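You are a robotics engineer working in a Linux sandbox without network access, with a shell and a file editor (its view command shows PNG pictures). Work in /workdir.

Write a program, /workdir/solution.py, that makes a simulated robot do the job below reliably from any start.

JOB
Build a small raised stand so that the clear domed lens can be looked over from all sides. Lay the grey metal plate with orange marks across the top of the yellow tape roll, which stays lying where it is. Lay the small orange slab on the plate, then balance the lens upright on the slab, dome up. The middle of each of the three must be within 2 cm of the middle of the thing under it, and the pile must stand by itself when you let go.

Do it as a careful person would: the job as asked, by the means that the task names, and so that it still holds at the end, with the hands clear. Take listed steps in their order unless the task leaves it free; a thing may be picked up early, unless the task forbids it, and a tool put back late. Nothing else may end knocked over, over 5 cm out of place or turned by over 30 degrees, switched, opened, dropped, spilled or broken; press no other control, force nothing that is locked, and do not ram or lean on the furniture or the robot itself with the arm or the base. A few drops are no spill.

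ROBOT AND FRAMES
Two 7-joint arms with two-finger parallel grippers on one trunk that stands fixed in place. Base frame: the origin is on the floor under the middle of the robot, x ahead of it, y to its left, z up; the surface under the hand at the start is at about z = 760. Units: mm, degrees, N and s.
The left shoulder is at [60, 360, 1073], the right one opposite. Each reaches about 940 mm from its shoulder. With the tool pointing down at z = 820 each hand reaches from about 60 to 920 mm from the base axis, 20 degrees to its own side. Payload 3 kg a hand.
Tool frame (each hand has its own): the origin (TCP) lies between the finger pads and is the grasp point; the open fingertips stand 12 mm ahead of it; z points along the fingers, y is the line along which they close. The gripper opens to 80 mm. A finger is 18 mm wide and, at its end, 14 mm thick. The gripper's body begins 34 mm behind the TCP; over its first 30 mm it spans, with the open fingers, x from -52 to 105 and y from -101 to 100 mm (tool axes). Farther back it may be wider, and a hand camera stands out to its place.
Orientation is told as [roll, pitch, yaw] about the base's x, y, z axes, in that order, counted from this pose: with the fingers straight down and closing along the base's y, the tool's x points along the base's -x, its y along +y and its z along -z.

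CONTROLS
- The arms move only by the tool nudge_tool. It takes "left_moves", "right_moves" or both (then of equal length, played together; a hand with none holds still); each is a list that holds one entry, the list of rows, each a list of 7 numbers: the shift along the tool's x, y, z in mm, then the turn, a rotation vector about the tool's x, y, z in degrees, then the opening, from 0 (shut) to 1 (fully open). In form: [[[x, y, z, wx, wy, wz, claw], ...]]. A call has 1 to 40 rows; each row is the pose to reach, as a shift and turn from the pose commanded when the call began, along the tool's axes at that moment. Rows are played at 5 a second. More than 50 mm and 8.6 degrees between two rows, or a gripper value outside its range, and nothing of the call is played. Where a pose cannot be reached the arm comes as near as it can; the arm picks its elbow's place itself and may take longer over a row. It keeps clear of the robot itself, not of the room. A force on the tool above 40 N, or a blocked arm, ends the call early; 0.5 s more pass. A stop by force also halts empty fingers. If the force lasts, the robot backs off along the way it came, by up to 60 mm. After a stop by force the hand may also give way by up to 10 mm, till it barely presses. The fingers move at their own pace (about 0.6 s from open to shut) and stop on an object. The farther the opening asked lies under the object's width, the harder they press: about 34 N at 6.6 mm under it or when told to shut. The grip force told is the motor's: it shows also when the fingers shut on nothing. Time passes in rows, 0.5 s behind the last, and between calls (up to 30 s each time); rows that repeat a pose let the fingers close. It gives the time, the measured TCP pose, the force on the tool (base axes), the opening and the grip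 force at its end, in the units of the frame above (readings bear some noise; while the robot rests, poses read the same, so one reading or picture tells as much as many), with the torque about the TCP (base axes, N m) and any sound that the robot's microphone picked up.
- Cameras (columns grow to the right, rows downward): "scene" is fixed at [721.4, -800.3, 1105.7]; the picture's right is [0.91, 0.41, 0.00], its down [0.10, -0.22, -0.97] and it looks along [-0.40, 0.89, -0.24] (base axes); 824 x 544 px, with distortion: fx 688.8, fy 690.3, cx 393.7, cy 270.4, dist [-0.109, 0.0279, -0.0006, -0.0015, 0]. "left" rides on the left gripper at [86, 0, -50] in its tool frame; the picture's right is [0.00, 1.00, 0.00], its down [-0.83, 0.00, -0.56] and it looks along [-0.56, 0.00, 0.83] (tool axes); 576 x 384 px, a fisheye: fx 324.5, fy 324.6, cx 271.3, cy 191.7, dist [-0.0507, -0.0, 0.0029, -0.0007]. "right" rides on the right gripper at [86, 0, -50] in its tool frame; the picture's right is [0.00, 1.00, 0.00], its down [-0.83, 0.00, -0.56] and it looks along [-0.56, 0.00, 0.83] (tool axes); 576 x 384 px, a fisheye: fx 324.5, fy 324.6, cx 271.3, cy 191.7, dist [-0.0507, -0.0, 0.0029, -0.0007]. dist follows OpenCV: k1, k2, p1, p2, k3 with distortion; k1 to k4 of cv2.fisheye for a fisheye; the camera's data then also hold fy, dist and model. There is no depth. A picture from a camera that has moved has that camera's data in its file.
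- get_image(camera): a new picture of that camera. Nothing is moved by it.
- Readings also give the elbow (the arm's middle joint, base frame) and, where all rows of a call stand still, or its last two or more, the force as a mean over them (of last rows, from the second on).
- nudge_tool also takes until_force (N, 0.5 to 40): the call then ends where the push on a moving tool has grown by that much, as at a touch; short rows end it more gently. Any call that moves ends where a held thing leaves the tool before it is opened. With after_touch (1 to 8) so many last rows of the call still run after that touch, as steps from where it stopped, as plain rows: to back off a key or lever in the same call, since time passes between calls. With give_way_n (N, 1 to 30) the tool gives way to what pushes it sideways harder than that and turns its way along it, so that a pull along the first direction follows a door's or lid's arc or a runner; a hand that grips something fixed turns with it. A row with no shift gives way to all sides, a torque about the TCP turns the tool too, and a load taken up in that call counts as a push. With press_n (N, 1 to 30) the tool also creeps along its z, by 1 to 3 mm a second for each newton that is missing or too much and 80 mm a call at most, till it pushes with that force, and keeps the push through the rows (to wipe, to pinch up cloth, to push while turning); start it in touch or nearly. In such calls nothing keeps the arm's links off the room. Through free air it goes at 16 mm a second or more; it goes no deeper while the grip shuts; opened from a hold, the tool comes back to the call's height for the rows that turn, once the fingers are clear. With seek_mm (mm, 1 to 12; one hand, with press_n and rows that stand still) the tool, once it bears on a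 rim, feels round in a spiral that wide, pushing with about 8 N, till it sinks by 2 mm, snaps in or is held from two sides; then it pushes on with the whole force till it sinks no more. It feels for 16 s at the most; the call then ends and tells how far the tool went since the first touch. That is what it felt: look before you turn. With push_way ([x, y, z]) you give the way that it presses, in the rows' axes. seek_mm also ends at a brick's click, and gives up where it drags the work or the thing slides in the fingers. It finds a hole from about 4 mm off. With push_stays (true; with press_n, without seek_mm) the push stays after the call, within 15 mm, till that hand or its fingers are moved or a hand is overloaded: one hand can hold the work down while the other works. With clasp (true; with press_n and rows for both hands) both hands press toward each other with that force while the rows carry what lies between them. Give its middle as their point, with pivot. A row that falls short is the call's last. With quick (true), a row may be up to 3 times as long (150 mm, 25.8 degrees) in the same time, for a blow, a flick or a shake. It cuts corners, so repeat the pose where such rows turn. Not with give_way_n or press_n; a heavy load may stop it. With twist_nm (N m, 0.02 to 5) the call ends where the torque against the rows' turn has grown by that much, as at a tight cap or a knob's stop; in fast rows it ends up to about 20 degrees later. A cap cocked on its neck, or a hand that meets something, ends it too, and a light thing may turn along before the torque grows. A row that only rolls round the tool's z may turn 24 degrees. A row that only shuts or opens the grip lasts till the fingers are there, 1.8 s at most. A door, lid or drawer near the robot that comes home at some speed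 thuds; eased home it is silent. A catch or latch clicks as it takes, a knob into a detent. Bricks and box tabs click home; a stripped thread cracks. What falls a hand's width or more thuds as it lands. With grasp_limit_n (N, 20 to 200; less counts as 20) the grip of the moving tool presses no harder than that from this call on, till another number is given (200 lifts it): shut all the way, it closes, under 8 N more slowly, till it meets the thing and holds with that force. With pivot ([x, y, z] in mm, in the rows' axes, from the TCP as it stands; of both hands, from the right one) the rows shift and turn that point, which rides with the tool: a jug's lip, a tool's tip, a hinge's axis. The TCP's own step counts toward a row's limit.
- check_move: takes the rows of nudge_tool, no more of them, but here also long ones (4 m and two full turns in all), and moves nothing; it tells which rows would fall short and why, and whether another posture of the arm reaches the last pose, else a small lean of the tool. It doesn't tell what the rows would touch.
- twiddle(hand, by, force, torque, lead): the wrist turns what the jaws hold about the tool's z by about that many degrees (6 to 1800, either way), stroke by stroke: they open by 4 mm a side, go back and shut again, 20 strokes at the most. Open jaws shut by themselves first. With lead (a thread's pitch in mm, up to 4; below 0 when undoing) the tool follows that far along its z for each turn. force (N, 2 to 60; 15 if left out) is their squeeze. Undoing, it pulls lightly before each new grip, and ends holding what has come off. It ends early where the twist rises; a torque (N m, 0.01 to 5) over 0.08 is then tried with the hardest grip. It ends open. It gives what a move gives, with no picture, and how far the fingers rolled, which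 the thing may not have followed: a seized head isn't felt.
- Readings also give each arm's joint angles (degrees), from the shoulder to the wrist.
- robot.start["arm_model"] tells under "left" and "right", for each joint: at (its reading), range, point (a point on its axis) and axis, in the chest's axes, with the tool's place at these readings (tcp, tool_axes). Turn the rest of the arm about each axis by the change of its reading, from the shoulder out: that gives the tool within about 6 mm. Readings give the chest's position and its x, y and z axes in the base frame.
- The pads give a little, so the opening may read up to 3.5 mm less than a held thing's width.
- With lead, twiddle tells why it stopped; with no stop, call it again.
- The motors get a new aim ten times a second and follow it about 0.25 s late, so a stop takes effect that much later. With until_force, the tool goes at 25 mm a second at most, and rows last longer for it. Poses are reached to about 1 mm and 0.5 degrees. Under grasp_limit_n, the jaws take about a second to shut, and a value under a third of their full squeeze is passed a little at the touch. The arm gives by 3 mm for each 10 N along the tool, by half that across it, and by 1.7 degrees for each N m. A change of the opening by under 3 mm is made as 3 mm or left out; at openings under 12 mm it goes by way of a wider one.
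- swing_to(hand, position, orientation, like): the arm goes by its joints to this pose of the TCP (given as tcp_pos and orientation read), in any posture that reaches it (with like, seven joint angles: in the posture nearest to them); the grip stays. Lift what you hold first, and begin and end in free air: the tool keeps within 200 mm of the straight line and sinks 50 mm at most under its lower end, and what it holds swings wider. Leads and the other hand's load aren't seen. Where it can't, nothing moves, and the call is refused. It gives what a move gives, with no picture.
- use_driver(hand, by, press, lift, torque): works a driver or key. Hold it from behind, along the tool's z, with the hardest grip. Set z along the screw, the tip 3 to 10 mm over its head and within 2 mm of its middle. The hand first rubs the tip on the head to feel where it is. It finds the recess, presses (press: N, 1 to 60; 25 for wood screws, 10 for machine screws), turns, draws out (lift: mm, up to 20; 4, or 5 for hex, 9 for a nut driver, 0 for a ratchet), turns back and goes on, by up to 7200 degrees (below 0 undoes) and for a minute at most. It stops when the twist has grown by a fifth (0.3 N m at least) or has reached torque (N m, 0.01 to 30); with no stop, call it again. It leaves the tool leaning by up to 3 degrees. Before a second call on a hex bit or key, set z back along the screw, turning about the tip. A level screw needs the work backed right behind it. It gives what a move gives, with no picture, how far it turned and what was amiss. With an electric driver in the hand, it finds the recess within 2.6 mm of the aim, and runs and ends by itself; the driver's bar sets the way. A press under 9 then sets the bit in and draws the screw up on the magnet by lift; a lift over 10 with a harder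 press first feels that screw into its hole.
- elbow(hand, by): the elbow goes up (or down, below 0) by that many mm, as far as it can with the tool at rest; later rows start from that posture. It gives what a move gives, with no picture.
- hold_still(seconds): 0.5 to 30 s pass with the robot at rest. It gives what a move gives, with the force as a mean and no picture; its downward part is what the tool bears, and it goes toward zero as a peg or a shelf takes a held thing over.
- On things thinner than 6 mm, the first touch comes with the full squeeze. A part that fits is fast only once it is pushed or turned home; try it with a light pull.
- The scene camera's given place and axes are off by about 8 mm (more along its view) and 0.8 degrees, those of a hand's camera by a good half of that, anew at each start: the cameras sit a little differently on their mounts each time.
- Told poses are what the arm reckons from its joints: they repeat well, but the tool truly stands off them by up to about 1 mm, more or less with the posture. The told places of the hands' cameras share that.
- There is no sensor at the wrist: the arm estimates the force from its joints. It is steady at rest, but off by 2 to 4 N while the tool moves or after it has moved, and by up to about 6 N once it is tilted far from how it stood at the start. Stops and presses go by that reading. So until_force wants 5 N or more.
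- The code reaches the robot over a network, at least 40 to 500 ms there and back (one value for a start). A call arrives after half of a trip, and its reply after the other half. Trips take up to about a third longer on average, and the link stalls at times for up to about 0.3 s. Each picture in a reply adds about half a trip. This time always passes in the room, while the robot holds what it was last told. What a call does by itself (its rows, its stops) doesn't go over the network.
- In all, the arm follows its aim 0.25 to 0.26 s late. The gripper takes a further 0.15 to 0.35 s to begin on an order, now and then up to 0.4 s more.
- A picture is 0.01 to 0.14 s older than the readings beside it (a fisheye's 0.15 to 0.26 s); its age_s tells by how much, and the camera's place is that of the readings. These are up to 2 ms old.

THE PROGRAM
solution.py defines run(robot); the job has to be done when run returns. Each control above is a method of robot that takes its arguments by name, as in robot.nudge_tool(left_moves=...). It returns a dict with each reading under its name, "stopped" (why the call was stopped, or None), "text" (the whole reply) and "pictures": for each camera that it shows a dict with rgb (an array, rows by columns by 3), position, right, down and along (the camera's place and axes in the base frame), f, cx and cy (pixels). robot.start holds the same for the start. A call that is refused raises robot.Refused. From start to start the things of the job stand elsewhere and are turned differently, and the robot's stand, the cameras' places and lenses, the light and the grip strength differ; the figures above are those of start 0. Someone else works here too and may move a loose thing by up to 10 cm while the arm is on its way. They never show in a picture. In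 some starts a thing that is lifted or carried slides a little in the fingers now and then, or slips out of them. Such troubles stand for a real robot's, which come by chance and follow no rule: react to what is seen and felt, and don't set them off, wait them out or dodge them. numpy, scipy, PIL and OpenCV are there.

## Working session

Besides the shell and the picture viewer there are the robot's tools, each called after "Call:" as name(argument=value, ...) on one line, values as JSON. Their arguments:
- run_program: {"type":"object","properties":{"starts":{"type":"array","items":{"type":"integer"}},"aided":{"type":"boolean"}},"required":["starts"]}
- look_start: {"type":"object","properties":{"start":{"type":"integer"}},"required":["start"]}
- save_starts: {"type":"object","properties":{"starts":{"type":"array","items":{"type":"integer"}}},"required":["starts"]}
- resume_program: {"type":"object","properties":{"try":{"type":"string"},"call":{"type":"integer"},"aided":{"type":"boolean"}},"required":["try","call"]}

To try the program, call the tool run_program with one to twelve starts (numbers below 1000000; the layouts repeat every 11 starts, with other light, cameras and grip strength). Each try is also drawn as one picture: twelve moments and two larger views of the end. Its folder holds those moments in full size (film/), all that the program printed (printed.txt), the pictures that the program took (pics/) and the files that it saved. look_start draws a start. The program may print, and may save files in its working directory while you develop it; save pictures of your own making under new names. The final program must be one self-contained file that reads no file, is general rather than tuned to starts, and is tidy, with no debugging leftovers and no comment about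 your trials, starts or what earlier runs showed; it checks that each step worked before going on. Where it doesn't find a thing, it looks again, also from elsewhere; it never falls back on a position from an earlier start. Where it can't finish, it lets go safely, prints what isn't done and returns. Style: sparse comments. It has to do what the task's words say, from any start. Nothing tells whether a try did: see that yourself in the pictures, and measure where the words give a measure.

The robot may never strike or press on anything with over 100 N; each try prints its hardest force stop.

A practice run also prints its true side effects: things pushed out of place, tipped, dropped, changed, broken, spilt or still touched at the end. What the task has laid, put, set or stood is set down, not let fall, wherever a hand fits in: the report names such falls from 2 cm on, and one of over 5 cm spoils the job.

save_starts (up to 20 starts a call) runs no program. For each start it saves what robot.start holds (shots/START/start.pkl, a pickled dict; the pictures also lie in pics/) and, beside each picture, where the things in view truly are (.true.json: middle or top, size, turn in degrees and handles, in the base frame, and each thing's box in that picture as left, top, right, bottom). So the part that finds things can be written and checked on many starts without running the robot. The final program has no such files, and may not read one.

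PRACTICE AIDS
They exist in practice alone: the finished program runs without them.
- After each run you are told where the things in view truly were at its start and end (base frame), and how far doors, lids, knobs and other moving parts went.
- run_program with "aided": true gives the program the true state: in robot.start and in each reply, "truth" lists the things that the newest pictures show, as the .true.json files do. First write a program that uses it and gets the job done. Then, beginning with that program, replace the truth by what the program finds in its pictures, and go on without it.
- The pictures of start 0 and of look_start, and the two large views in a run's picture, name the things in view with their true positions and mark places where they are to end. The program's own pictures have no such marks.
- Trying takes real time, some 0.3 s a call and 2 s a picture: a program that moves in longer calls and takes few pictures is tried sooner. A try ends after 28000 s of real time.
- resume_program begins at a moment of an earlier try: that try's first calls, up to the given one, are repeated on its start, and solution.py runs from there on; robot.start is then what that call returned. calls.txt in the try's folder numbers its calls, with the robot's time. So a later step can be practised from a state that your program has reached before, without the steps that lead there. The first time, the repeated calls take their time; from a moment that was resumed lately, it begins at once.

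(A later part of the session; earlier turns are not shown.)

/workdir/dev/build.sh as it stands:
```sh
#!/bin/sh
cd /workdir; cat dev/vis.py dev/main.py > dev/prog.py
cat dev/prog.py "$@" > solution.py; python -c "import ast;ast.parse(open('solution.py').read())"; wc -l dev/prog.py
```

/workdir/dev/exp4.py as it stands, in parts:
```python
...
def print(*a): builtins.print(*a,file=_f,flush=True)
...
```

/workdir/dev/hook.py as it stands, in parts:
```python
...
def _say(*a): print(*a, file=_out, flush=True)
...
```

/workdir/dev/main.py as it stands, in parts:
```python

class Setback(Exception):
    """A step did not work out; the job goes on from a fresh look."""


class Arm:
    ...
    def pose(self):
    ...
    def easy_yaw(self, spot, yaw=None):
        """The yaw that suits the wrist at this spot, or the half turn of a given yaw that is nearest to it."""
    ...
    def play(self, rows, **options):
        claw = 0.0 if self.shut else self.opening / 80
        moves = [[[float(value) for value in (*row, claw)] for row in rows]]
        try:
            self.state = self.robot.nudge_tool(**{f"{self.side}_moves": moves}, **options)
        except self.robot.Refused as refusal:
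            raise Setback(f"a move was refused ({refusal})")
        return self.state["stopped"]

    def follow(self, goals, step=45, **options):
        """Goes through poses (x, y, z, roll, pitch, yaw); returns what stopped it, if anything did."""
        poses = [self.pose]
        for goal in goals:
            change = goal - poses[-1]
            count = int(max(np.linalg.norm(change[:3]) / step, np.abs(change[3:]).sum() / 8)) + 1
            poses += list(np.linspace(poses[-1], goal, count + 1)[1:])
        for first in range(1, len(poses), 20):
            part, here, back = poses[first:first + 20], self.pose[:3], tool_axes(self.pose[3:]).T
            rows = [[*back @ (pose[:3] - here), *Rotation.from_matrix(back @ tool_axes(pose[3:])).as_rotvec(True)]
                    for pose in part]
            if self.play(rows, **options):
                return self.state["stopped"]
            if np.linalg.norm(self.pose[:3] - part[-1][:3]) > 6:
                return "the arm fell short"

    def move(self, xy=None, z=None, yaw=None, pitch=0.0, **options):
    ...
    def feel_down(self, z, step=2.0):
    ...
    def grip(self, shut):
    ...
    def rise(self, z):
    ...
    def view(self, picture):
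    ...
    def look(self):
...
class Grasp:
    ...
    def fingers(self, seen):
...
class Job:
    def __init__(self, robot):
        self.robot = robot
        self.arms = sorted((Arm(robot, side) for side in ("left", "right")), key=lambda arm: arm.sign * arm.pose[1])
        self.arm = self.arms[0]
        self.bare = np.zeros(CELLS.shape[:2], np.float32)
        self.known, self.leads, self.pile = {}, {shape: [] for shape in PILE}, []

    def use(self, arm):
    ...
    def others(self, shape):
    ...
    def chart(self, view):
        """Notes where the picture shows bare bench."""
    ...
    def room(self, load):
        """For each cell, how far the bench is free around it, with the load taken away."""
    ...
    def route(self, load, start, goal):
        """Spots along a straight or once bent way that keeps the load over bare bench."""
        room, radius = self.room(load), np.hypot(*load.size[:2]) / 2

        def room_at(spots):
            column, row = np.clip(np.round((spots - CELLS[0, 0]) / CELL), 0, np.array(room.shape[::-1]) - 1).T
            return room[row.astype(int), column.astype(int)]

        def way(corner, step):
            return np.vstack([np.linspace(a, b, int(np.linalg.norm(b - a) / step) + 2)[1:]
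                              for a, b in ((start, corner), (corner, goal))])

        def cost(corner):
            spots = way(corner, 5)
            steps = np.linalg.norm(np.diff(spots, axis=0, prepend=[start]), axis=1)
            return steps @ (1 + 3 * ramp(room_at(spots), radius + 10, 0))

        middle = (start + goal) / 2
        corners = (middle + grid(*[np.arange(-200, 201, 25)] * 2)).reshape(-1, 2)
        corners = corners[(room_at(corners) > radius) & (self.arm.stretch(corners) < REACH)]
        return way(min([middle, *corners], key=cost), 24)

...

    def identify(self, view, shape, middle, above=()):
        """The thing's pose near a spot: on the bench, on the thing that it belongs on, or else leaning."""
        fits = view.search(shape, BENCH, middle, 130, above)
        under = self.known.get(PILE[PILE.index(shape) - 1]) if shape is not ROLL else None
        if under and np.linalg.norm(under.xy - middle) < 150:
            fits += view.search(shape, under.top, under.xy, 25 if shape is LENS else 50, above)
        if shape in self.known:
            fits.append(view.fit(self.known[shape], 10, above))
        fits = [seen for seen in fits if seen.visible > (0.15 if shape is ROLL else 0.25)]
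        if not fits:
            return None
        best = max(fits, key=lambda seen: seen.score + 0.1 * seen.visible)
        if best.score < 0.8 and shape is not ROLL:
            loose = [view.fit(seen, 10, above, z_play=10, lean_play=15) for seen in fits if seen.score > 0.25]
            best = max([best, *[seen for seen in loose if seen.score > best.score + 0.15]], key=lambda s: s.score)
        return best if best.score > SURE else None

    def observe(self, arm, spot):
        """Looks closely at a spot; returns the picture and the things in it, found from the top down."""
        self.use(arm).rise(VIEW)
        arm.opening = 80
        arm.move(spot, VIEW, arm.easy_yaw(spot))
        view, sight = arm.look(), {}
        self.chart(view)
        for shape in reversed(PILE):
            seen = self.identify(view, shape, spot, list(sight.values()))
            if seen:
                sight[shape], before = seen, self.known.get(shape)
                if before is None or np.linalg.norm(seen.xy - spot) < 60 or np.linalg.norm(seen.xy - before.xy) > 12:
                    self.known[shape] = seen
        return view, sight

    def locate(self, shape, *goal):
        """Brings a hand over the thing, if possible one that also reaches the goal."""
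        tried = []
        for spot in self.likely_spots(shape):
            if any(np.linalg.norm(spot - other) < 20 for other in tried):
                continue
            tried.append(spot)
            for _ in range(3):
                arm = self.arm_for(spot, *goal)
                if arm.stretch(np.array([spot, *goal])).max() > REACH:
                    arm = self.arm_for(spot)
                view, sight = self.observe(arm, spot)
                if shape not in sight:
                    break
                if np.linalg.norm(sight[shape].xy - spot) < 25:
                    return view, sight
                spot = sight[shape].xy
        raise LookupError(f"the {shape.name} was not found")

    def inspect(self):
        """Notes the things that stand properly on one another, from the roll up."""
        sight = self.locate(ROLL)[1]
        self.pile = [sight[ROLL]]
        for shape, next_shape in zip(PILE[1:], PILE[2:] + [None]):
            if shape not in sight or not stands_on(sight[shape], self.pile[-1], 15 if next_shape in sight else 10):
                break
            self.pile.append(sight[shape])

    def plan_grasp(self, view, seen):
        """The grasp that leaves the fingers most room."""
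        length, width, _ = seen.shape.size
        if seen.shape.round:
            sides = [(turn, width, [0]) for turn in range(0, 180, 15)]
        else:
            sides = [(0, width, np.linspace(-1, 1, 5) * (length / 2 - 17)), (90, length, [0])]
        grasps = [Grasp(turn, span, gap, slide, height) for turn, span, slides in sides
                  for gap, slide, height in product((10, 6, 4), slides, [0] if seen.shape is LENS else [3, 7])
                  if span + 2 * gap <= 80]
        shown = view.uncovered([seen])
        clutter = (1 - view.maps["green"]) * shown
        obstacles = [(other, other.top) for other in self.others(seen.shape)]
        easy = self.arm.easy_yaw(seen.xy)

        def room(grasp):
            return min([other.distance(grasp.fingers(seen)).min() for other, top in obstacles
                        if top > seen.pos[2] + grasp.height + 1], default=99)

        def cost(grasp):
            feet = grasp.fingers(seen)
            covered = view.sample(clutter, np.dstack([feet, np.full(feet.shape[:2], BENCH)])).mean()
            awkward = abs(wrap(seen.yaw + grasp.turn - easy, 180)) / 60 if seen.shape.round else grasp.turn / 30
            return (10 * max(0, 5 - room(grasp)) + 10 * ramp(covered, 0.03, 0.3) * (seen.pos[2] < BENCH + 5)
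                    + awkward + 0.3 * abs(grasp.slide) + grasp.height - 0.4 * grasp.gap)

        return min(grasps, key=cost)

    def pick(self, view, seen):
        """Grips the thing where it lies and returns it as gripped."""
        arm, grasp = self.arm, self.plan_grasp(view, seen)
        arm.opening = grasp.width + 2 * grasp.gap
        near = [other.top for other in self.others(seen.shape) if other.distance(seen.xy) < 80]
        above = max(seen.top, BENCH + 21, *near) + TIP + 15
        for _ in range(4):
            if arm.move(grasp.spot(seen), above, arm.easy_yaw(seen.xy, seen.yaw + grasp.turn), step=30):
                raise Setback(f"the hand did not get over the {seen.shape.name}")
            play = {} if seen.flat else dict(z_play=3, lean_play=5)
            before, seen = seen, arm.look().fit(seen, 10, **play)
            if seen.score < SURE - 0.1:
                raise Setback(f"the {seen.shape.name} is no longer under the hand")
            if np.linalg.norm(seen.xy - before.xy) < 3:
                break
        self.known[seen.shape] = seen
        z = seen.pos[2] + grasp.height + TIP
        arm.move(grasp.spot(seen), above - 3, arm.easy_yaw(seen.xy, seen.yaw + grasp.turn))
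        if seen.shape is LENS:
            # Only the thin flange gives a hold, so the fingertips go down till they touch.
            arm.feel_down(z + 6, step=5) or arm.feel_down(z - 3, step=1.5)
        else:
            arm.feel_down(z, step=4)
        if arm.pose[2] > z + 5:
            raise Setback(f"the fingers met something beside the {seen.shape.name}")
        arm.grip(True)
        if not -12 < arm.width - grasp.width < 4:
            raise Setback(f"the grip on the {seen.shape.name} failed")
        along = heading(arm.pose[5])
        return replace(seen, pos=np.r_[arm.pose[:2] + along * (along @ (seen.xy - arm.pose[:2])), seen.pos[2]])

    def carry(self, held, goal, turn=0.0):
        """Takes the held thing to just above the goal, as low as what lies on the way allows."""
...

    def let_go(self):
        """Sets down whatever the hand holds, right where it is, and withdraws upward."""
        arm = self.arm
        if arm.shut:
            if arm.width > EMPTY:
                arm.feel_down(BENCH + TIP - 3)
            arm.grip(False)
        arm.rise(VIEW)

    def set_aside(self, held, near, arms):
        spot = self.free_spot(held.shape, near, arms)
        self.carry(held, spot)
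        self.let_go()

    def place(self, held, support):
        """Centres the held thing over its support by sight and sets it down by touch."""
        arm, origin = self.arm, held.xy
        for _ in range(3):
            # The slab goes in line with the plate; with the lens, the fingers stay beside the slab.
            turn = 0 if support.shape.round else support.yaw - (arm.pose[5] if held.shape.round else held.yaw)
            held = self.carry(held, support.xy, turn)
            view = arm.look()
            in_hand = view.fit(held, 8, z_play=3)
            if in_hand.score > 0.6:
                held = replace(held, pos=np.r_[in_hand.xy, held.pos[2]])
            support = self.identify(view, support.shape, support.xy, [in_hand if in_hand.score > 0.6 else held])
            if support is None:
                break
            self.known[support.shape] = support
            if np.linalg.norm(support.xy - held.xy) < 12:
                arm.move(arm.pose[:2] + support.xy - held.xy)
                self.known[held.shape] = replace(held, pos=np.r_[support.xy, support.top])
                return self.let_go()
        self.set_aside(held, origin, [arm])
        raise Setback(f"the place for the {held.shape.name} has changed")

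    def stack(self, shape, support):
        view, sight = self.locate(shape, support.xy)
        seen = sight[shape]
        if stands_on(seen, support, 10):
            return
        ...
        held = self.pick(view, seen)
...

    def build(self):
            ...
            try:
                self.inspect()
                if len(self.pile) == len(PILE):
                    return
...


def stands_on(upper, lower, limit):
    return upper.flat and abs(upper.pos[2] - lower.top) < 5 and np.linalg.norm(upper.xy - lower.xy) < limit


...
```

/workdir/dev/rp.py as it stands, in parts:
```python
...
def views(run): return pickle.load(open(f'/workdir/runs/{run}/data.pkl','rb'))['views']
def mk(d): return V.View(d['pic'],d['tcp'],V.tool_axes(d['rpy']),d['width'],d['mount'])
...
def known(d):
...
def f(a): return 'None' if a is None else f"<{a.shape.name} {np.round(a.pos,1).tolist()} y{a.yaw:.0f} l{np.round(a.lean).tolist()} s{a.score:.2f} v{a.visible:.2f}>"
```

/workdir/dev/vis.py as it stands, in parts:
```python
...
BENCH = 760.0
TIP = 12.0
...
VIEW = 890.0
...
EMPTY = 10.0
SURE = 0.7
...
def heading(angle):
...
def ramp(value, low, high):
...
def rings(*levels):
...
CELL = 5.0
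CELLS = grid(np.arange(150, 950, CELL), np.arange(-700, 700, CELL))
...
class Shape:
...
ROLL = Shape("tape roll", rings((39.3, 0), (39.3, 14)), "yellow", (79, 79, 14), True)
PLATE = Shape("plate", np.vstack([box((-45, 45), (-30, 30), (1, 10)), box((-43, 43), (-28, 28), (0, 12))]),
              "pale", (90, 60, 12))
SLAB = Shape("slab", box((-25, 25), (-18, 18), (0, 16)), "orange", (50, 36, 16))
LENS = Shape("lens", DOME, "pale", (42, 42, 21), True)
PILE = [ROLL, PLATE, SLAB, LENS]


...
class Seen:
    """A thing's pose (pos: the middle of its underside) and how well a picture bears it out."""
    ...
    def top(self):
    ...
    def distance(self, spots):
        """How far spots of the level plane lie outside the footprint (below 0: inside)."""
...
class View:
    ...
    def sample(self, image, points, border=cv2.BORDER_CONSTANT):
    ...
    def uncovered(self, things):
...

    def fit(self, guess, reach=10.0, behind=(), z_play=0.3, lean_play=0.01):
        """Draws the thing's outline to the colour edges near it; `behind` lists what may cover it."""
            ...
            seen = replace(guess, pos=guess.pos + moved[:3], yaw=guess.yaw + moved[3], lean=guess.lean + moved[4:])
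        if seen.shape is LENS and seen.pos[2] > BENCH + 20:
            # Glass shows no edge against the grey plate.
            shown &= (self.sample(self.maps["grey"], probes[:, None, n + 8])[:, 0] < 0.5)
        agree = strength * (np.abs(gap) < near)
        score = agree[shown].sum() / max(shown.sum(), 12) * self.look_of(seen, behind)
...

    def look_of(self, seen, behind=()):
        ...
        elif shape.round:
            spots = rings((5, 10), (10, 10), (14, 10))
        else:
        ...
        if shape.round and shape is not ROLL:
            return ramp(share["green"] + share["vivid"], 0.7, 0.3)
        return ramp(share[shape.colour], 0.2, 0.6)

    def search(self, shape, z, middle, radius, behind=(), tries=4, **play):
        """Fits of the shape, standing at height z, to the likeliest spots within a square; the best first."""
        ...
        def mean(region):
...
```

View /workdir/view/a.png

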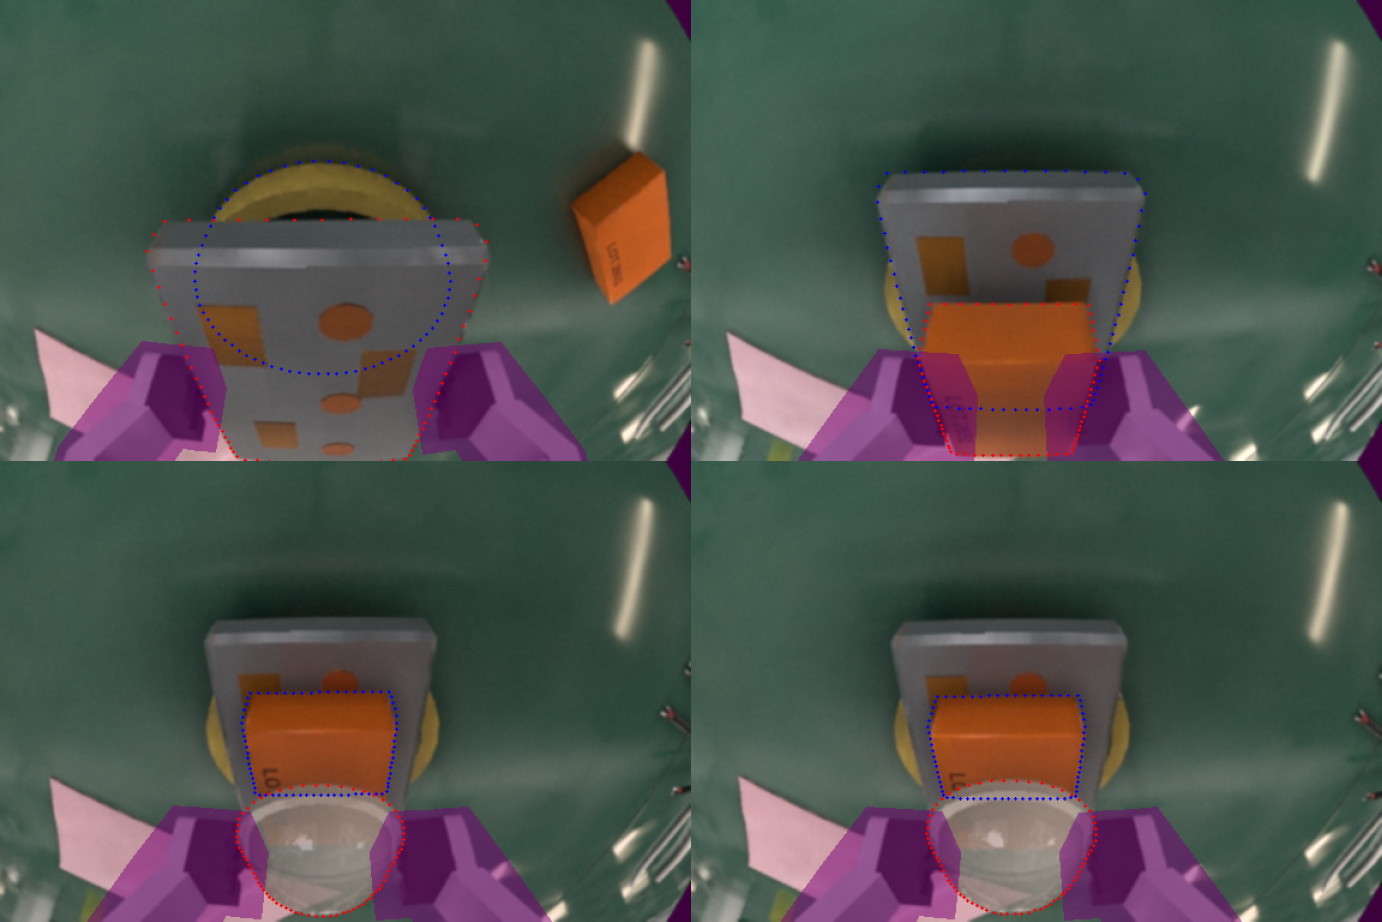

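```bash
cd /workdir && python - <<'EOF'
s=open('dev/vis.py').read()
s=s.replace('''        if seen.shape is LENS and seen.pos[2] > BENCH + 20:
            # Glass shows no edge against the grey plate.
            shown &= (self.sample(self.maps["grey"], probes[:, None, n + 8])[:, 0] < 0.5)
''','''        if seen.shape is LENS and on and on.distance(seen.xy) < 5:
            # Glass shows no edge against the grey plate, so on the slab those stretches do not count.
            shown &= self.sample(self.maps["grey"], probes[:, None, n + 8])[:, 0] < 0.5
''')
s=s.replace("def fit(self, guess, reach=10.0, behind=(), z_play=0.3, lean_play=0.01):","def fit(self, guess, reach=10.0, behind=(), on=None, z_play=0.3, lean_play=0.01):")
s=s.replace('''            return ramp(share["green"] + share["vivid"], 0.7, 0.3)''','''            return ramp(share["green"], 0.7, 0.3) * ramp(share["vivid"], 0.15, 0.05)''')
s=s.replace("rings((5, 10), (10, 10), (14, 10))","rings((5, 8), (11, 8), (16, 6))")
open('dev/vis.py','w').write(s)

s=open('dev/main.py').read()
s=s.replace('''        return self.state["stopped"]

    def follow''','''        stopped = self.state["stopped"]
        if stopped and self.shut and np.any(rows):
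            # The width only tells whether a thing is still held once the fingers have come to rest.
            self.grip(True)
        return stopped

    def follow''')
s=s.replace('''                return self.state["stopped"]
''','''                return stopped
''').replace('''            if self.play(rows, **options):
''','''            stopped = self.play(rows, **options)
            if stopped:
''')
a=s.index('    def identify'); b=s.index('    def observe')
s=s[:a]+'''    def identify(self, view, shape, middle, above):
        """The thing's pose near a spot: as last seen, on what it belongs on, on the bench, or else leaning."""
        under = self.known.get(PILE[PILE.index(shape) - 1]) if shape is not ROLL else None
        expected = [view.fit(self.known[shape], 10, above, under)] if shape in self.known else []
        if under and np.linalg.norm(under.xy - middle) < 150:
            expected += view.search(shape, under.top, under.xy, 25 if shape is LENS else 50, above, on=under)
        fits = [seen for seen in expected + view.search(shape, BENCH, middle, 130, above)
                if seen.visible > (0.15 if shape is ROLL else 0.25)]
        if not fits:
            return None
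        best = max(fits, key=lambda seen: seen.score + 0.1 * any(seen is other for other in expected))
        if best.score < 0.75 and shape is not ROLL:
            loose = [view.fit(seen, 10, above, under, z_play=10, lean_play=15) for seen in fits if seen.score > 0.25]
            best = max([best, *[seen for seen in loose if seen.score > best.score + 0.15]], key=lambda s: s.score)
        return best if best.score > SURE else None

'''+s[b:]
s=s.replace('''        for shape, next_shape in zip(PILE[1:], PILE[2:] + [None]):
            if shape not in sight or not stands_on(sight[shape], self.pile[-1], 15 if next_shape in sight else 10):
''','''        self.disturbed = False
        for shape in PILE[1:]:
            if shape not in sight or not stands_on(sight[shape], self.pile[-1]):
''')
s=s.replace("stands_on(seen, support, 10)","stands_on(seen, support)").replace("def stands_on(upper, lower, limit):","def stands_on(upper, lower):").replace("lower.xy) < limit","lower.xy) < 14")
s=s.replace('''        self.known, self.leads, self.pile = {}, {shape: [] for shape in PILE}, []
''','''        self.known, self.leads = {}, {shape: [] for shape in PILE}
        self.pile, self.disturbed = [], True
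''')
s=s.replace('''                self.inspect()
                if len(self.pile) == len(PILE):''','''                if self.disturbed:
                    self.inspect()
                if len(self.pile) == len(PILE):''')
s=s.replace('''        if stands_on(seen, support):
            return
''','''        if stands_on(seen, support):
            self.disturbed = True
            return
''')
s=s.replace('''        arm.grip(True)
        if not -12''','''        arm.grip(True)
        self.disturbed = True
        if not -12''')
s=s.replace("[0] if seen.shape is LENS else [3, 7]","[-2] if seen.shape is LENS else [3, 7]").replace("if top > seen.pos[2] + grasp.height + 1]","if top > seen.pos[2] + grasp.height - 2]")
s=s.replace("arm.feel_down(z + 6, step=5) or arm.feel_down(z - 3, step=1.5)","arm.feel_down(z + 8, step=5) or arm.feel_down(z - 1, step=1.5)").replace("if arm.pose[2] > z + 5:","if arm.pose[2] > z + 6:")
s=s.replace('''        shown = view.uncovered([seen])
        clutter = (1 - view.maps["green"]) * shown
''','''        dark = (1 - view.maps["green"]) * view.uncovered([seen]) * (view.value < np.median(view.value))
        bare = np.maximum(self.bare, seen.distance(CELLS) < 12)
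''')
s=s.replace('''            covered = view.sample(clutter, np.dstack([feet, np.full(feet.shape[:2], BENCH)])).mean()
''','''            covered = np.maximum(view.sample(dark, np.dstack([feet, np.full(feet.shape[:2], BENCH)])),
                                 1 - lookup(bare, feet)).mean()
''')
s=s.replace('''        def room_at(spots):
            column, row = np.clip(np.round((spots - CELLS[0, 0]) / CELL), 0, np.array(room.shape[::-1]) - 1).T
            return room[row.astype(int), column.astype(int)]

''','').replace("room_at(spots)","lookup(room, spots)").replace("room_at(corners)","lookup(room, corners)")
s=s.replace('''class Setback(Exception):''','''def lookup(chart, spots):
    cells = np.clip(np.round((spots - CELLS[0, 0]) / CELL).astype(int), 0, np.array(chart.shape[::-1]) - 1)
    return chart[cells[..., 1], cells[..., 0]]


class Setback(Exception):''')
a=s.index('    def let_go'); b=s.index('    def set_aside')
s=s[:a]+'''    def let_go(self):
        """Sets down whatever the hand holds, right where it is, and withdraws upward."""
        arm = self.arm
        if arm.shut and arm.width > EMPTY:
            arm.feel_down(BENCH + TIP - 3)
        if arm.shut and arm.width > EMPTY:
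            arm.opening = min(arm.width + 11, 80)
            arm.grip(False)
        arm.rise(VIEW)
        arm.shut = False

'''+s[b:]
a=s.index('            view = arm.look()\n            in_hand'); b=s.index('            self.known[support.shape] = support')
s=s[:a]+'''            view = arm.look()
            in_hand = view.fit(held, 8, z_play=3)
            if in_hand.score < 0.6:
                in_hand = held
            if np.linalg.norm(in_hand.xy - held.xy) > 4:
                held = replace(held, pos=np.r_[in_hand.xy, held.pos[2]])
            support = view.fit(support, 8, [in_hand])
            if support.score < SURE - 0.1 or support.visible < 0.15:
                moved = view.search(support.shape, support.pos[2], support.xy, 130, [in_hand])
                if not moved or moved[0].score < SURE + 0.1 or moved[0].visible < 0.2:
                    break
                support = moved[0]
'''+s[b:]
open('dev/main.py','w').write(s)
EOF
cat > dev/drop.py <<'EOF'


# ---- drop tests: offsets (along, across the support; or base x, y for the roll) ----
_DROPS = DROPS_HERE
_place = Job.place
def _dplace(self, held, support):
    todo = _DROPS.get(held.shape.name)
    if not todo: return _place(self, held, support)
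    a, c, t = todo.pop(0); arm = self.arm
    goal = support.xy + a * heading(support.yaw) + c * heading(support.yaw + 90)
    turn = 0 if support.shape.round else support.yaw - (arm.pose[5] if held.shape.round else held.yaw)
    held = self.carry(held, goal, turn + t)
    _say('### DROP', held.shape.name, a, c, t)
    arm.opening = 80; arm.grip(False)
    self.known[held.shape] = replace(held, pos=np.r_[arm.pose[:2], BENCH])
    raise Setback('test drop')
Job.place = _dplace
ROUNDS = 45
EOF
cat > dev/mkdrop.sh <<'EOF'
#!/bin/sh
cd /workdir; sed "s/DROPS_HERE/$1/" dev/drop.py > /tmp/drop.py; dev/build.sh dev/hook.py /tmp/drop.py
EOF
chmod +x dev/mkdrop.sh; dev/build.sh; python dev/tobs.py | grep -v '^.. view\|^.. lost' 
python - <<'EOF'
import sys; sys.path.insert(0,'/workdir/dev')
from rp import *
D=views('008_start40')
for k in (11,12):
    d=D[k]; job=V.Job.__new__(V.Job); job.known=known(D[11]); print(f(job.identify(mk(d),V.LENS,d['tcp'][:2],[])))
EOF
dev/mkdrop.sh "{'plate':[(-45,0,0),(-60,0,0),(0,45,0),(0,60,0),(-40,40,0),(0,72,0),(-30,0,0)]}"
```

```text
756 dev/prog.py
22 done:spot l slab [1.0, -0.0, 0.0] 0.83/0.50 [0. 0.]   0.5s
23 done:spot l slab [-1.0, -0.0, -0.0] 0.84/0.53 [0. 0.]   0.6s
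25 done:spot l slab [0.0, -0.0, -0.0] 0.84/0.51 [0. 0.]   0.6s
26 done:cured  !!slab [-4.0, 1.0, -0.0] 0.92/1.00 [0. 0.]   0.5s
26 done:spot l slab [-4.0, 0.0, -0.0] 0.84/0.54 [0. 0.]   0.6s
27 done:spot l lens [-1.0, 2.0, 0.0] 0.71/0.56 [ 0. -0.] | slab [-2.0, 1.0, -0.0] 0.77/0.53 [0. 0.]   0.7s
28 done:spot l slab [-1.0, -1.0, -0.0] 0.84/0.51 [0. 0.]   0.6s
29 done:spot l slab [-1.0, 0.0, -0.0] 0.84/0.54 [0. 0.]   0.6s
30 done:spot l slab [2.0, -1.0, -0.0] 0.82/0.53 [0. 0.]   0.5s
31 done:solder lens [-2.0, 0.0, 0.0] 0.81/0.61 [0. 0.]   0.5s
31 done:cured  lens [-3.0, 0.0, 0.0] 0.82/0.60 [ 0. -0.]   0.6s
32 done:spot l slab [-2.0, -1.0, -0.0] 0.81/0.54 [0. 0.]   0.6s
None
<lens [629.7, -223.3, 761.8] y-0 l[-18.0, 13.0] s0.79 v0.60>
756 dev/prog.py
```

Call:
run_program(starts=[46], aided=true)

```text
start 46: the program ran to its end; ended at 502 s after 368 calls; force stops 1, the hardest at 40 N; side effects: none; picture: runs/009_start46/film.png
truly, at the start (base frame, mm): solder fixture middle [396.0, -308.0, 766.0], turned -180.0 degrees; tape roll middle [666.0, -44.0, 767.0], turned 107.0 degrees; cured test slab middle [393.0, -129.0, 768.0], turned 112.0 degrees; spot lens middle [470.0, -37.0, 770.0], turned 2.0 degrees; wiping cloth middle [536.0, 339.0, 761.0], its own corners [[510.0, 470.0, 761.0], [412.0, 299.0, 761.0], [558.0, 214.0, 761.0], [656.0, 384.0, 761.0]], 100% lying open; neon offcut middle [711.0, 278.0, 763.0]; neon strip middle [552.0, 303.0, 769.0], turned -112.0 degrees; neon strip middle [574.0, 299.0, 769.0], turned -111.0 degrees; neon strip middle [537.0, 326.0, 769.0], turned -113.0 degrees; neon strip middle [514.0, 331.0, 769.0], turned -115.0 degrees; neon strip middle [571.0, 347.0, 784.0], turned -94.0 degrees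; neon strip middle [541.0, 350.0, 784.0], turned -97.0 degrees; neon strip middle [512.0, 354.0, 784.0], turned -99.0 degrees; wiping cloth middle [644.0, -191.0, 763.0], its own corners [[641.0, -75.0, 761.0], [536.0, -236.0, 761.0], [654.0, -305.0, 761.0], [747.0, -157.0, 761.0]], 95% lying open; neon strip middle [500.0, 354.0, 769.0], turned -116.0 degrees; neon offcut middle [721.0, 356.0, 766.0]
truly, at the end (base frame, mm): solder fixture middle [666.0, 20.0, 766.0], turned -177.0 degrees; tape roll middle [676.0, -52.0, 767.0], turned 108.0 degrees; cured test slab middle [393.0, -129.0, 768.0], turned 112.0 degrees; spot lens middle [470.0, -37.0, 770.0], turned 2.0 degrees; neon strip middle [512.0, 354.0, 784.0], turned -99.0 degrees; neon strip middle [477.0, 359.0, 769.0], turned -117.0 degrees; neon strip middle [541.0, 350.0, 784.0], turned -97.0 degrees; neon strip middle [500.0, 354.0, 769.0], turned -116.0 degrees; neon strip middle [514.0, 331.0, 769.0], turned -115.0 degrees; neon strip middle [571.0, 347.0, 784.0], turned -94.0 degrees; neon strip middle [537.0, 326.0, 769.0], turned -113.0 degrees; wiping cloth middle [536.0, 339.0, 761.0], its own corners [[510.0, 470.0, 761.0], [412.0, 299.0, 761.0], [558.0, 214.0, 761.0], [656.0, 384.0, 761.0]], 100% lying open; neon strip middle [552.0, 303.0, 769.0], turned -112.0 degrees; neon strip middle [574.0, 299.0, 769.0], turned -111.0 degrees
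truly, parts that move: plunger can dish slides from 0 (shut) to 14 (open) mm: -0 at the start, -0 to -0 on the way, -0 at the end
ate is no longer under the hand.
Looking again: the plate is no longer under the hand.
Looking again: the plate is no longer under the hand.
Looking again: the plate is no longer under the hand.
Looking again: the plate is no longer under the hand.
Looking again: the plate is no longer under the hand.
Looking again: the plate is no longer under the hand.
Looking again: the plate is no longer under the hand.
Looking again: test drop.
Looking again: test drop.
Looking again: the grip on the plate failed.
Looking again: test drop.
Looking again: the grip on the plate failed.
Looking again: the fingers met something beside the plate.
Looking again: the fingers met something beside the plate.
Looking again: the fingers met something beside the plate.
Looking again: the fingers met something beside the plate.
Looking again: the fingers met something beside the plate.
Looking again: the fingers met something beside the plate.
Looking again: the fingers met something beside the plate.
Looking again: the fingers met something beside the plate.
Looking again: the fingers met something beside the plate.
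Looking again: the fingers met something beside the plate.
Looking again: the fingers met something beside the plate.
Looking again: the fingers met something beside the plate.
Looking again: the fingers met something beside the plate.
Looking again: the fingers met something beside the plate.
Looking again: the fingers met something beside the plate.
Looking again: the fingers met something beside the plate.
Looking again: the fingers met something beside the plate.
Looking again: the fingers met something beside the plate.
Looking again: the fingers met something beside the plate.
Looking again: the fingers met something beside the plate.
Looking again: the fingers met something beside the plate.
Looking again: the fingers met something beside the plate.
Looking again: the fingers met something beside the plate.
Looking again: the fingers met something beside the plate.
Looking again: the fingers met something beside the plate.
Looking again: the fingers met something beside the plate.
Looking again: the fingers met something beside the plate.
Looking again: the fingers met something beside the plate.
Looking again: the fingers met something beside the plate.
Looking again: the fingers met something beside the plate.
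Not done: the plate is not in place on the tape roll.
Not done: the slab is not in place on the plate.
Not done: the lens is not in place on the slab.
```

```bash
cd /workdir && cat > dev/brief.py <<'EOF'
import sys,re
# compact log: python dev/brief.py run name [from to]
L=open(f'/workdir/runs/{sys.argv[1]}/log.txt').read().split('\n'); key=sys.argv[2]
tn={'plate':'fixture'}.get(key,key); lo,hi=(int(sys.argv[3]),int(sys.argv[4])) if len(sys.argv)>4 else (0,999)
pic=-1; last=None
for l in L:
    m=re.match(r'    pic (\d+) (.*)',l)
    if m:
        pic=int(m.group(1)); t=[x for x in m.group(2).split('; ') if x.startswith((tn,'roll'))]
        if lo<=pic<=hi and t!=last: print('pic',pic,'; '.join(t).replace('.0',''))
        last=t; continue
    if not lo<=pic<=hi: continue
    if l.startswith('< observe'): print('  obs',pic,' '.join(re.findall(r'<%s [^>]*>'%key,l)).replace('.0,',',').replace('.0]',']') or '-')
    elif l.startswith(('###','> shove','> tip','> turn','> set_aside')): print(l[:90])
    elif l.startswith('< plan'): print('  ',re.sub(r'np.float64|Grasp','',l[13:]))
    elif 'stopped' in l and ('pass' in l or 'left the' in l or '-v' in sys.argv): print(l[:140])
EOF
python dev/brief.py 009_start46 plate 4 62
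```

```text
  obs 4 -
  obs 5 <plate [396.2, -308.6, 760] y0 l[-0, 0] s0.96 v1.00>
   (turn=0, width=60, gap=10, slide=(0.0), height=3)
### DROP plate -45 0 0
pic 7 fixture [613, -45, 777] y-179 t14; roll [667, -45, 767] y107 t0
  obs 7 <plate [614.6, -46.4, 774.3] y3 l[0, -0] s0.93 v0.75>
  obs 8 <plate [617.3, -46.2, 774.3] y2 l[0, -0] s0.76 v1.00>
   (turn=0, width=60, gap=10, slide=(0.0), height=3)
  obs 11 <plate [616.7, -46, 774.3] y2 l[0, -0] s0.78 v1.00>
   (turn=0, width=60, gap=10, slide=(0.0), height=3)
  obs 13 <plate [616.9, -46.2, 774.3] y2 l[0, -0] s0.76 v1.00>
   (turn=0, width=60, gap=10, slide=(0.0), height=3)
  obs 16 <plate [617, -46, 774.3] y2 l[0, -0] s0.76 v1.00>
   (turn=0, width=60, gap=10, slide=(0.0), height=3)
  obs 19 <plate [615.8, -46.4, 774.3] y3 l[0, -0] s0.78 v1.00>
   (turn=0, width=60, gap=10, slide=(0.0), height=3)
  obs 21 <plate [617.4, -46.1, 774.3] y2 l[0, -0] s0.78 v1.00>
   (turn=0, width=60, gap=10, slide=(0.0), height=3)
  obs 24 <plate [616.8, -46.1, 774.3] y2 l[0, -0] s0.78 v1.00>
   (turn=0, width=60, gap=10, slide=(0.0), height=3)
  obs 27 <plate [616.3, -46.3, 774.3] y3 l[0, -0] s0.77 v1.00>
   (turn=0, width=60, gap=10, slide=(0.0), height=3)
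  obs 30 <plate [617.3, -46.3, 774.3] y2 l[0, -0] s0.76 v1.00>
   (turn=0, width=60, gap=10, slide=(0.0), height=3)
### DROP plate -60 0 0
pic 33 fixture [590, -48, 774] y179 t10; roll [667, -45, 767] y106 t0
  obs 33 <plate [594.6, -47.4, 760] y1 l[0, -0] s0.77 v0.61>
  obs 34 <plate [591.3, -48.9, 768.3] y-1 l[1, -9] s0.98 v1.00>
   (turn=0, width=60, gap=10, slide=(0.0), height=3)
> set_aside [<plate [591.8, -48.5, 768.1] y-1 l[0.0, -9.0] s0.98 v1.00>, [591.3, -48.9], [
pic 36 fixture [559, 25, 766] y179 t0; roll [667, -45, 767] y106 t0
  obs 36 <plate [559, 24.4, 760] y-0 l[-0, 0] s1.00 v0.56>
  obs 37 <plate [559.5, 24.2, 760] y-1 l[0, 0] s1.00 v1.00>
   (turn=0, width=60, gap=10, slide=(0.0), height=3)
### DROP plate 0 45 0
pic 39 fixture [662, 9, 776] y-168 t19; roll [668, -45, 767] y108 t0
  obs 39 <plate [662.6, 7, 768.3] y12 l[-18, -5] s0.99 v1.00>
  obs 40 <plate [663.4, 7, 768.3] y12 l[-18, -5] s1.00 v1.00>
   (turn=0, width=60, gap=10, slide=(28.0), height=3)
    t170.9 r [692.6, 12.6, 795.5, 0.6, -0.7, 12.2] w33.0 F[-0.6, 0.9, 1.5] stopped in row 1 (right hand): the force on the tool passed 
pic 42 fixture [657, 33, 766] y-163 t0; roll [669, -44, 767] y109 t0
  obs 42 <plate [657.2, 32, 759.8] y17 l[-0, 0] s1.00 v1.00>
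  obs 43 <plate [657.8, 32.2, 759.8] y17 l[-0, 0] s0.99 v1.00>
   (turn=0, width=60, gap=4, slide=(28.0), height=3)
### DROP plate 0 60 0
pic 45 fixture [662, 8, 774] y-176 t15; roll [667, -55, 767] y110 t0
  obs 45 <plate [663.1, 7.2, 766.8] y4 l[-15, -2] s1.00 v1.00>
  obs 46 <plate [662.8, 6.4, 766.8] y4 l[-15, -2] s1.00 v1.00>
   (turn=0, width=60, gap=4, slide=(-28.0), height=3)
pic 48 fixture [666, 20, 766] y-177 t0; roll [668, -55, 767] y110 t0
  obs 48 <plate [666.4, 19, 759.9] y3 l[-0, 0] s1.00 v1.00>
  obs 49 <plate [667.1, 18.5, 759.9] y3 l[-0, 0] s1.00 v1.00>
   (turn=0, width=60, gap=4, slide=(28.0), height=3)
pic 51 fixture [666, 20, 766] y-177 t0; roll [668, -54, 767] y110 t0
  obs 51 <plate [666.7, 18.6, 759.8] y3 l[-0, 0] s0.99 v1.00>
   (turn=0, width=60, gap=4, slide=(28.0), height=3)
  obs 53 <plate [666.6, 18.6, 759.9] y3 l[-0, 0] s1.00 v1.00>
   (turn=0, width=60, gap=4, slide=(28.0), height=3)
pic 55 fixture [666, 20, 766] y-177 t0; roll [669, -54, 767] y110 t0
  obs 55 <plate [666.9, 18.6, 759.8] y3 l[-0, 0] s0.99 v1.00>
   (turn=0, width=60, gap=4, slide=(28.0), height=3)
  obs 57 <plate [666.4, 18.6, 759.9] y3 l[-0, 0] s1.00 v1.00>
   (turn=0, width=60, gap=4, slide=(28.0), height=3)
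pic 59 fixture [666, 20, 766] y-177 t0; roll [670, -54, 767] y110 t0
  obs 59 <plate [667, 18.7, 759.8] y3 l[-0, 0] s1.00 v1.00>
   (turn=0, width=60, gap=4, slide=(28.0), height=3)
  obs 61 <plate [666.6, 18.7, 759.8] y3 l[-0, 0] s0.96 v1.00>
   (turn=0, width=60, gap=4, slide=(28.0), height=3)
```

```bash
cd /workdir && python - <<'EOF'
s=open('dev/vis.py').read()
s=s.replace('''            # Glass shows no edge against the grey plate, so on the slab those stretches do not count.
            shown &= self.sample(self.maps["grey"], probes[:, None, n + 8])[:, 0] < 0.5
''','''            # Glass shows no edge against the grey plate, so only the stretches against the slab count.
            shown &= self.sample(self.maps["vivid"], probes[:, None, n + 8])[:, 0] > 0.5
''')
s=s.replace('''PILE = [ROLL, PLATE, SLAB, LENS]
''','''BUMP = Shape("unseen obstacle", rings((5, 0), (5, 40)), "", (10, 10, 40), True)
PILE = [ROLL, PLATE, SLAB, LENS]
''')
open('dev/vis.py','w').write(s)

s=open('dev/main.py').read()
s=s.replace('''        if best.score < 0.75 and shape is not ROLL:
            loose = [view.fit(seen, 10, above, under, z_play=10, lean_play=15) for seen in fits if seen.score > 0.25]
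            best = max([best, *[seen for seen in loose if seen.score > best.score + 0.15]], key=lambda s: s.score)
''','''        if best.score < 0.95 and under and not stands_on(best, under):
            loose = [view.fit(seen, 10, above, under, z_play=10, lean_play=15) for seen in fits if seen.score > 0.25]
            best = max([best, *[seen for seen in loose if seen.score > best.score + 0.05]], key=lambda s: s.score)
''')
s=s.replace('''    def observe(self, arm, spot):''','''    def observe(self, arm, spot, wanted):''').replace("self.observe(arm, spot)","self.observe(arm, spot, shape)")
s=s.replace('''            seen = self.identify(view, shape, spot, list(sight.values()))
            if seen:
                sight[shape], before = seen, self.known.get(shape)
''','''            before = self.known.get(shape)
            if before and shape is not wanted and np.linalg.norm(before.xy - spot) > 220:
                continue
            seen = self.identify(view, shape, spot, list(sight.values()))
            if seen:
                sight[shape] = seen
''')
s=s.replace('''        self.pile, self.disturbed = [], True
''','''        self.pile, self.bumps, self.disturbed = [], [], True
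''')
s=s.replace('''        """The grasp that leaves the fingers most room."""''','''        """The grasp that suits best among those that leave the fingers room, if there is one."""''')
s=s.replace("for other in self.others(seen.shape)]\n        easy","for other in self.others(seen.shape) + self.bumps]\n        easy")
s=s.replace('''        return min(grasps, key=cost)

    def pick(self, view, seen):
        """Grips the thing where it lies and returns it as gripped."""
        arm, grasp = self.arm, self.plan_grasp(view, seen)
''','''        best = min(grasps, key=cost)
        return best if room(best) > 1 or seen.pos[2] > BENCH + 10 else None

    def pull_clear(self, seen):
        """Draws a thing away from what it touches, with the shut fingertips on its top."""
        arm, room = self.arm, self.room(seen.shape)
        yaw = max(range(0, 360, 15), key=lambda a: lookup(room, seen.xy + np.outer([25, 50, 75], heading(a))).sum())
        way, lead = heading(yaw), np.arange(40)
        lead = lead[seen.distance(seen.xy + np.outer(lead, way)) < -13].max() * (not seen.shape.round)
        spot = seen.carry([0, 0, seen.shape.height])[:2] + lead * way
        arm.shut = self.disturbed = True
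        arm.move(spot, self.hover_height(seen), arm.easy_yaw(spot, yaw), step=20)
        if arm.feel_down(BENCH + TIP + 4, step=3):
            arm.move(spot + 45 * way, step=6, press_n=6)
        self.known[seen.shape] = replace(seen, pos=np.r_[seen.xy + 45 * way, BENCH], lean=(0.0, 0.0))
        self.let_go()

    def hover_height(self, seen):
        near = [other.top for other in self.others(seen.shape) if other.distance(seen.xy) < 80]
        return max(seen.top, BENCH + 21, *near) + TIP + 15

    def pick(self, view, seen):
        """Grips the thing where it lies and returns it as gripped."""
        arm, grasp = self.arm, self.plan_grasp(view, seen)
        if grasp is None or not (seen.flat or seen.shape is LENS):
            self.pull_clear(seen)
            raise Setback(f"the {seen.shape.name} had to be drawn clear first")
''')
s=s.replace('''        near = [other.top for other in self.others(seen.shape) if other.distance(seen.xy) < 80]
        above = max(seen.top, BENCH + 21, *near) + TIP + 15
''','''        above = self.hover_height(seen)
''')
s=s.replace('''        if arm.pose[2] > z + 6:
''','''        if arm.pose[2] > z + 6:
            self.bumps += [Seen(BUMP, np.r_[foot.mean((0, 1)), BENCH]) for foot in np.split(grasp.fingers(seen), 2)]
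''')
s=s.replace('''        along = heading(arm.pose[5])
''','''        self.bumps = []
        along = heading(arm.pose[5])
''')
open('dev/main.py','w').write(s)
s=open('dev/hook.py').read().replace("'shove'","'pull_clear'"); open('dev/hook.py','w').write(s)
s=open('dev/brief.py').read().replace("'> shove'","'> pull'"); open('dev/brief.py','w').write(s)
EOF
dev/build.sh; python dev/tobs.py | grep -v '^.. view\|^.. lost' | grep 'lens\|MISS'
dev/mkdrop.sh "{'plate':[(-45,0,0),(0,45,0),(0,60,0),(-40,40,0),(0,72,0),(-30,0,0)],'slab':[(-50,0,0),(-62,0,0),(0,35,0),(0,45,0),(-45,30,40),(-52,0,90),(0,38,90),(-35,0,0)]}"
```

```text
783 dev/prog.py
27 done:spot l lens [-1.0, 2.0, 0.0] 0.79/0.28 [ 0. -0.] | slab [-2.0, 1.0, -0.0] 0.77/0.53 [0. 0.]   0.5s
31 done:solder lens [-2.0, 0.0, 0.0] 0.81/0.61 [0. 0.]   0.5s
31 done:cured  lens [-3.0, 0.0, 0.0] 0.82/0.60 [ 0. -0.]   0.5s
783 dev/prog.py
```

Call:
run_program(starts=[46], aided=true)

```text
start 46: the program ran to its end; ended at 881 s after 525 calls; force stops 0; side effects: none; picture: runs/010_start46/film.png
truly, at the start (base frame, mm): solder fixture middle [396.0, -308.0, 766.0], turned -180.0 degrees; tape roll middle [666.0, -44.0, 767.0], turned 107.0 degrees; cured test slab middle [393.0, -129.0, 768.0], turned 112.0 degrees; spot lens middle [470.0, -37.0, 770.0], turned 2.0 degrees; wiping cloth middle [536.0, 339.0, 761.0], its own corners [[510.0, 470.0, 761.0], [412.0, 299.0, 761.0], [558.0, 214.0, 761.0], [656.0, 384.0, 761.0]], 100% lying open; neon offcut middle [711.0, 278.0, 763.0]; neon strip middle [552.0, 303.0, 769.0], turned -112.0 degrees; neon strip middle [574.0, 299.0, 769.0], turned -111.0 degrees; neon strip middle [537.0, 326.0, 769.0], turned -113.0 degrees; neon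 strip middle [514.0, 331.0, 769.0], turned -115.0 degrees; neon strip middle [571.0, 347.0, 784.0], turned -94.0 degrees; neon strip middle [541.0, 350.0, 784.0], turned -97.0 degrees; neon strip middle [512.0, 354.0, 784.0], turned -99.0 degrees; wiping cloth middle [644.0, -191.0, 763.0], its own corners [[641.0, -75.0, 761.0], [536.0, -236.0, 761.0], [654.0, -305.0, 761.0], [747.0, -157.0, 761.0]], 95% lying open; neon strip middle [500.0, 354.0, 769.0], turned -116.0 degrees; neon offcut middle [721.0, 356.0, 766.0]
truly, at the end (base frame, mm): solder fixture middle [635.0, 40.0, 766.0], turned 180.0 degrees; tape roll middle [701.0, -74.0, 767.0], turned 91.0 degrees; cured test slab middle [646.0, -78.0, 777.0], turned 179.0 degrees; spot lens middle [470.0, -37.0, 770.0], turned 2.0 degrees; neon strip middle [512.0, 354.0, 784.0], turned -99.0 degrees; neon strip middle [477.0, 359.0, 769.0], turned -117.0 degrees; neon strip middle [541.0, 350.0, 784.0], turned -97.0 degrees; neon strip middle [500.0, 354.0, 769.0], turned -116.0 degrees; neon strip middle [514.0, 331.0, 769.0], turned -115.0 degrees; neon strip middle [571.0, 347.0, 784.0], turned -94.0 degrees; neon strip middle [537.0, 326.0, 769.0], turned -113.0 degrees; wiping cloth middle [536.0, 339.0, 761.0], its own corners [[510.0, 470.0, 761.0], [412.0, 299.0, 761.0], [558.0, 214.0, 761.0], [656.0, 384.0, 761.0]], 100% lying open; neon strip middle [552.0, 303.0, 769.0], turned -112.0 degrees; neon strip middle [574.0, 299.0, 769.0], turned -111.0 degrees
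truly, parts that move: plunger can dish slides from 0 (shut) to 14 (open) mm: -0 at the start, -0 to -0 on the way, -0 at the end
Looking again: test drop.
Looking again: the plate had to be drawn clear first.
Looking again: test drop.
Looking again: the plate had to be drawn clear first.
Looking again: the plate had to be drawn clear first.
Looking again: test drop.
Looking again: the plate had to be drawn clear first.
Looking again: the plate had to be drawn clear first.
Looking again: test drop.
Looking again: test drop.
Looking again: the plate had to be drawn clear first.
Looking again: test drop.
Looking again: the plate had to be drawn clear first.
Looking again: test drop.
Looking again: the slab had to be drawn clear first.
Looking again: the slab had to be drawn clear first.
Looking again: the slab had to be drawn clear first.
Looking again: the slab had to be drawn clear first.
Looking again: the slab had to be drawn clear first.
Looking again: the slab had to be drawn clear first.
Looking again: the slab had to be drawn clear first.
Looking again: the slab had to be drawn clear first.
Looking again: the slab had to be drawn clear first.
Looking again: the slab had to be drawn clear first.
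Looking again: the slab had to be drawn clear first.
Looking again: the slab had to be drawn clear first.
Looking again: the slab had to be drawn clear first.
Looking again: the slab had to be drawn clear first.
Looking again: the slab had to be drawn clear first.
Looking again: the slab had to be drawn clear first.
Looking again: the slab had to be drawn clear first.
Looking again: the slab had to be drawn clear first.
Looking again: the slab had to be drawn clear first.
Looking again: the slab had to be drawn clear first.
Looking again: the slab had to be drawn clear first.
Looking again: the slab had to be drawn clear first.
Looking again: the slab had to be drawn clear first.
Looking again: the slab had to be drawn clear first.
Looking again: the slab had to be drawn clear first.
Looking again: the place for the plate has changed.
Looking again: the place for the plate has changed.
Looking again: the place for the plate has changed.
Looking again: the place for the plate has changed.
Looking again: the place for the plate has changed.
Not done: the plate is not in place on the tape roll.
Not done: the slab is not in place on the plate.
Not done: the lens is not in place on the slab.
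```

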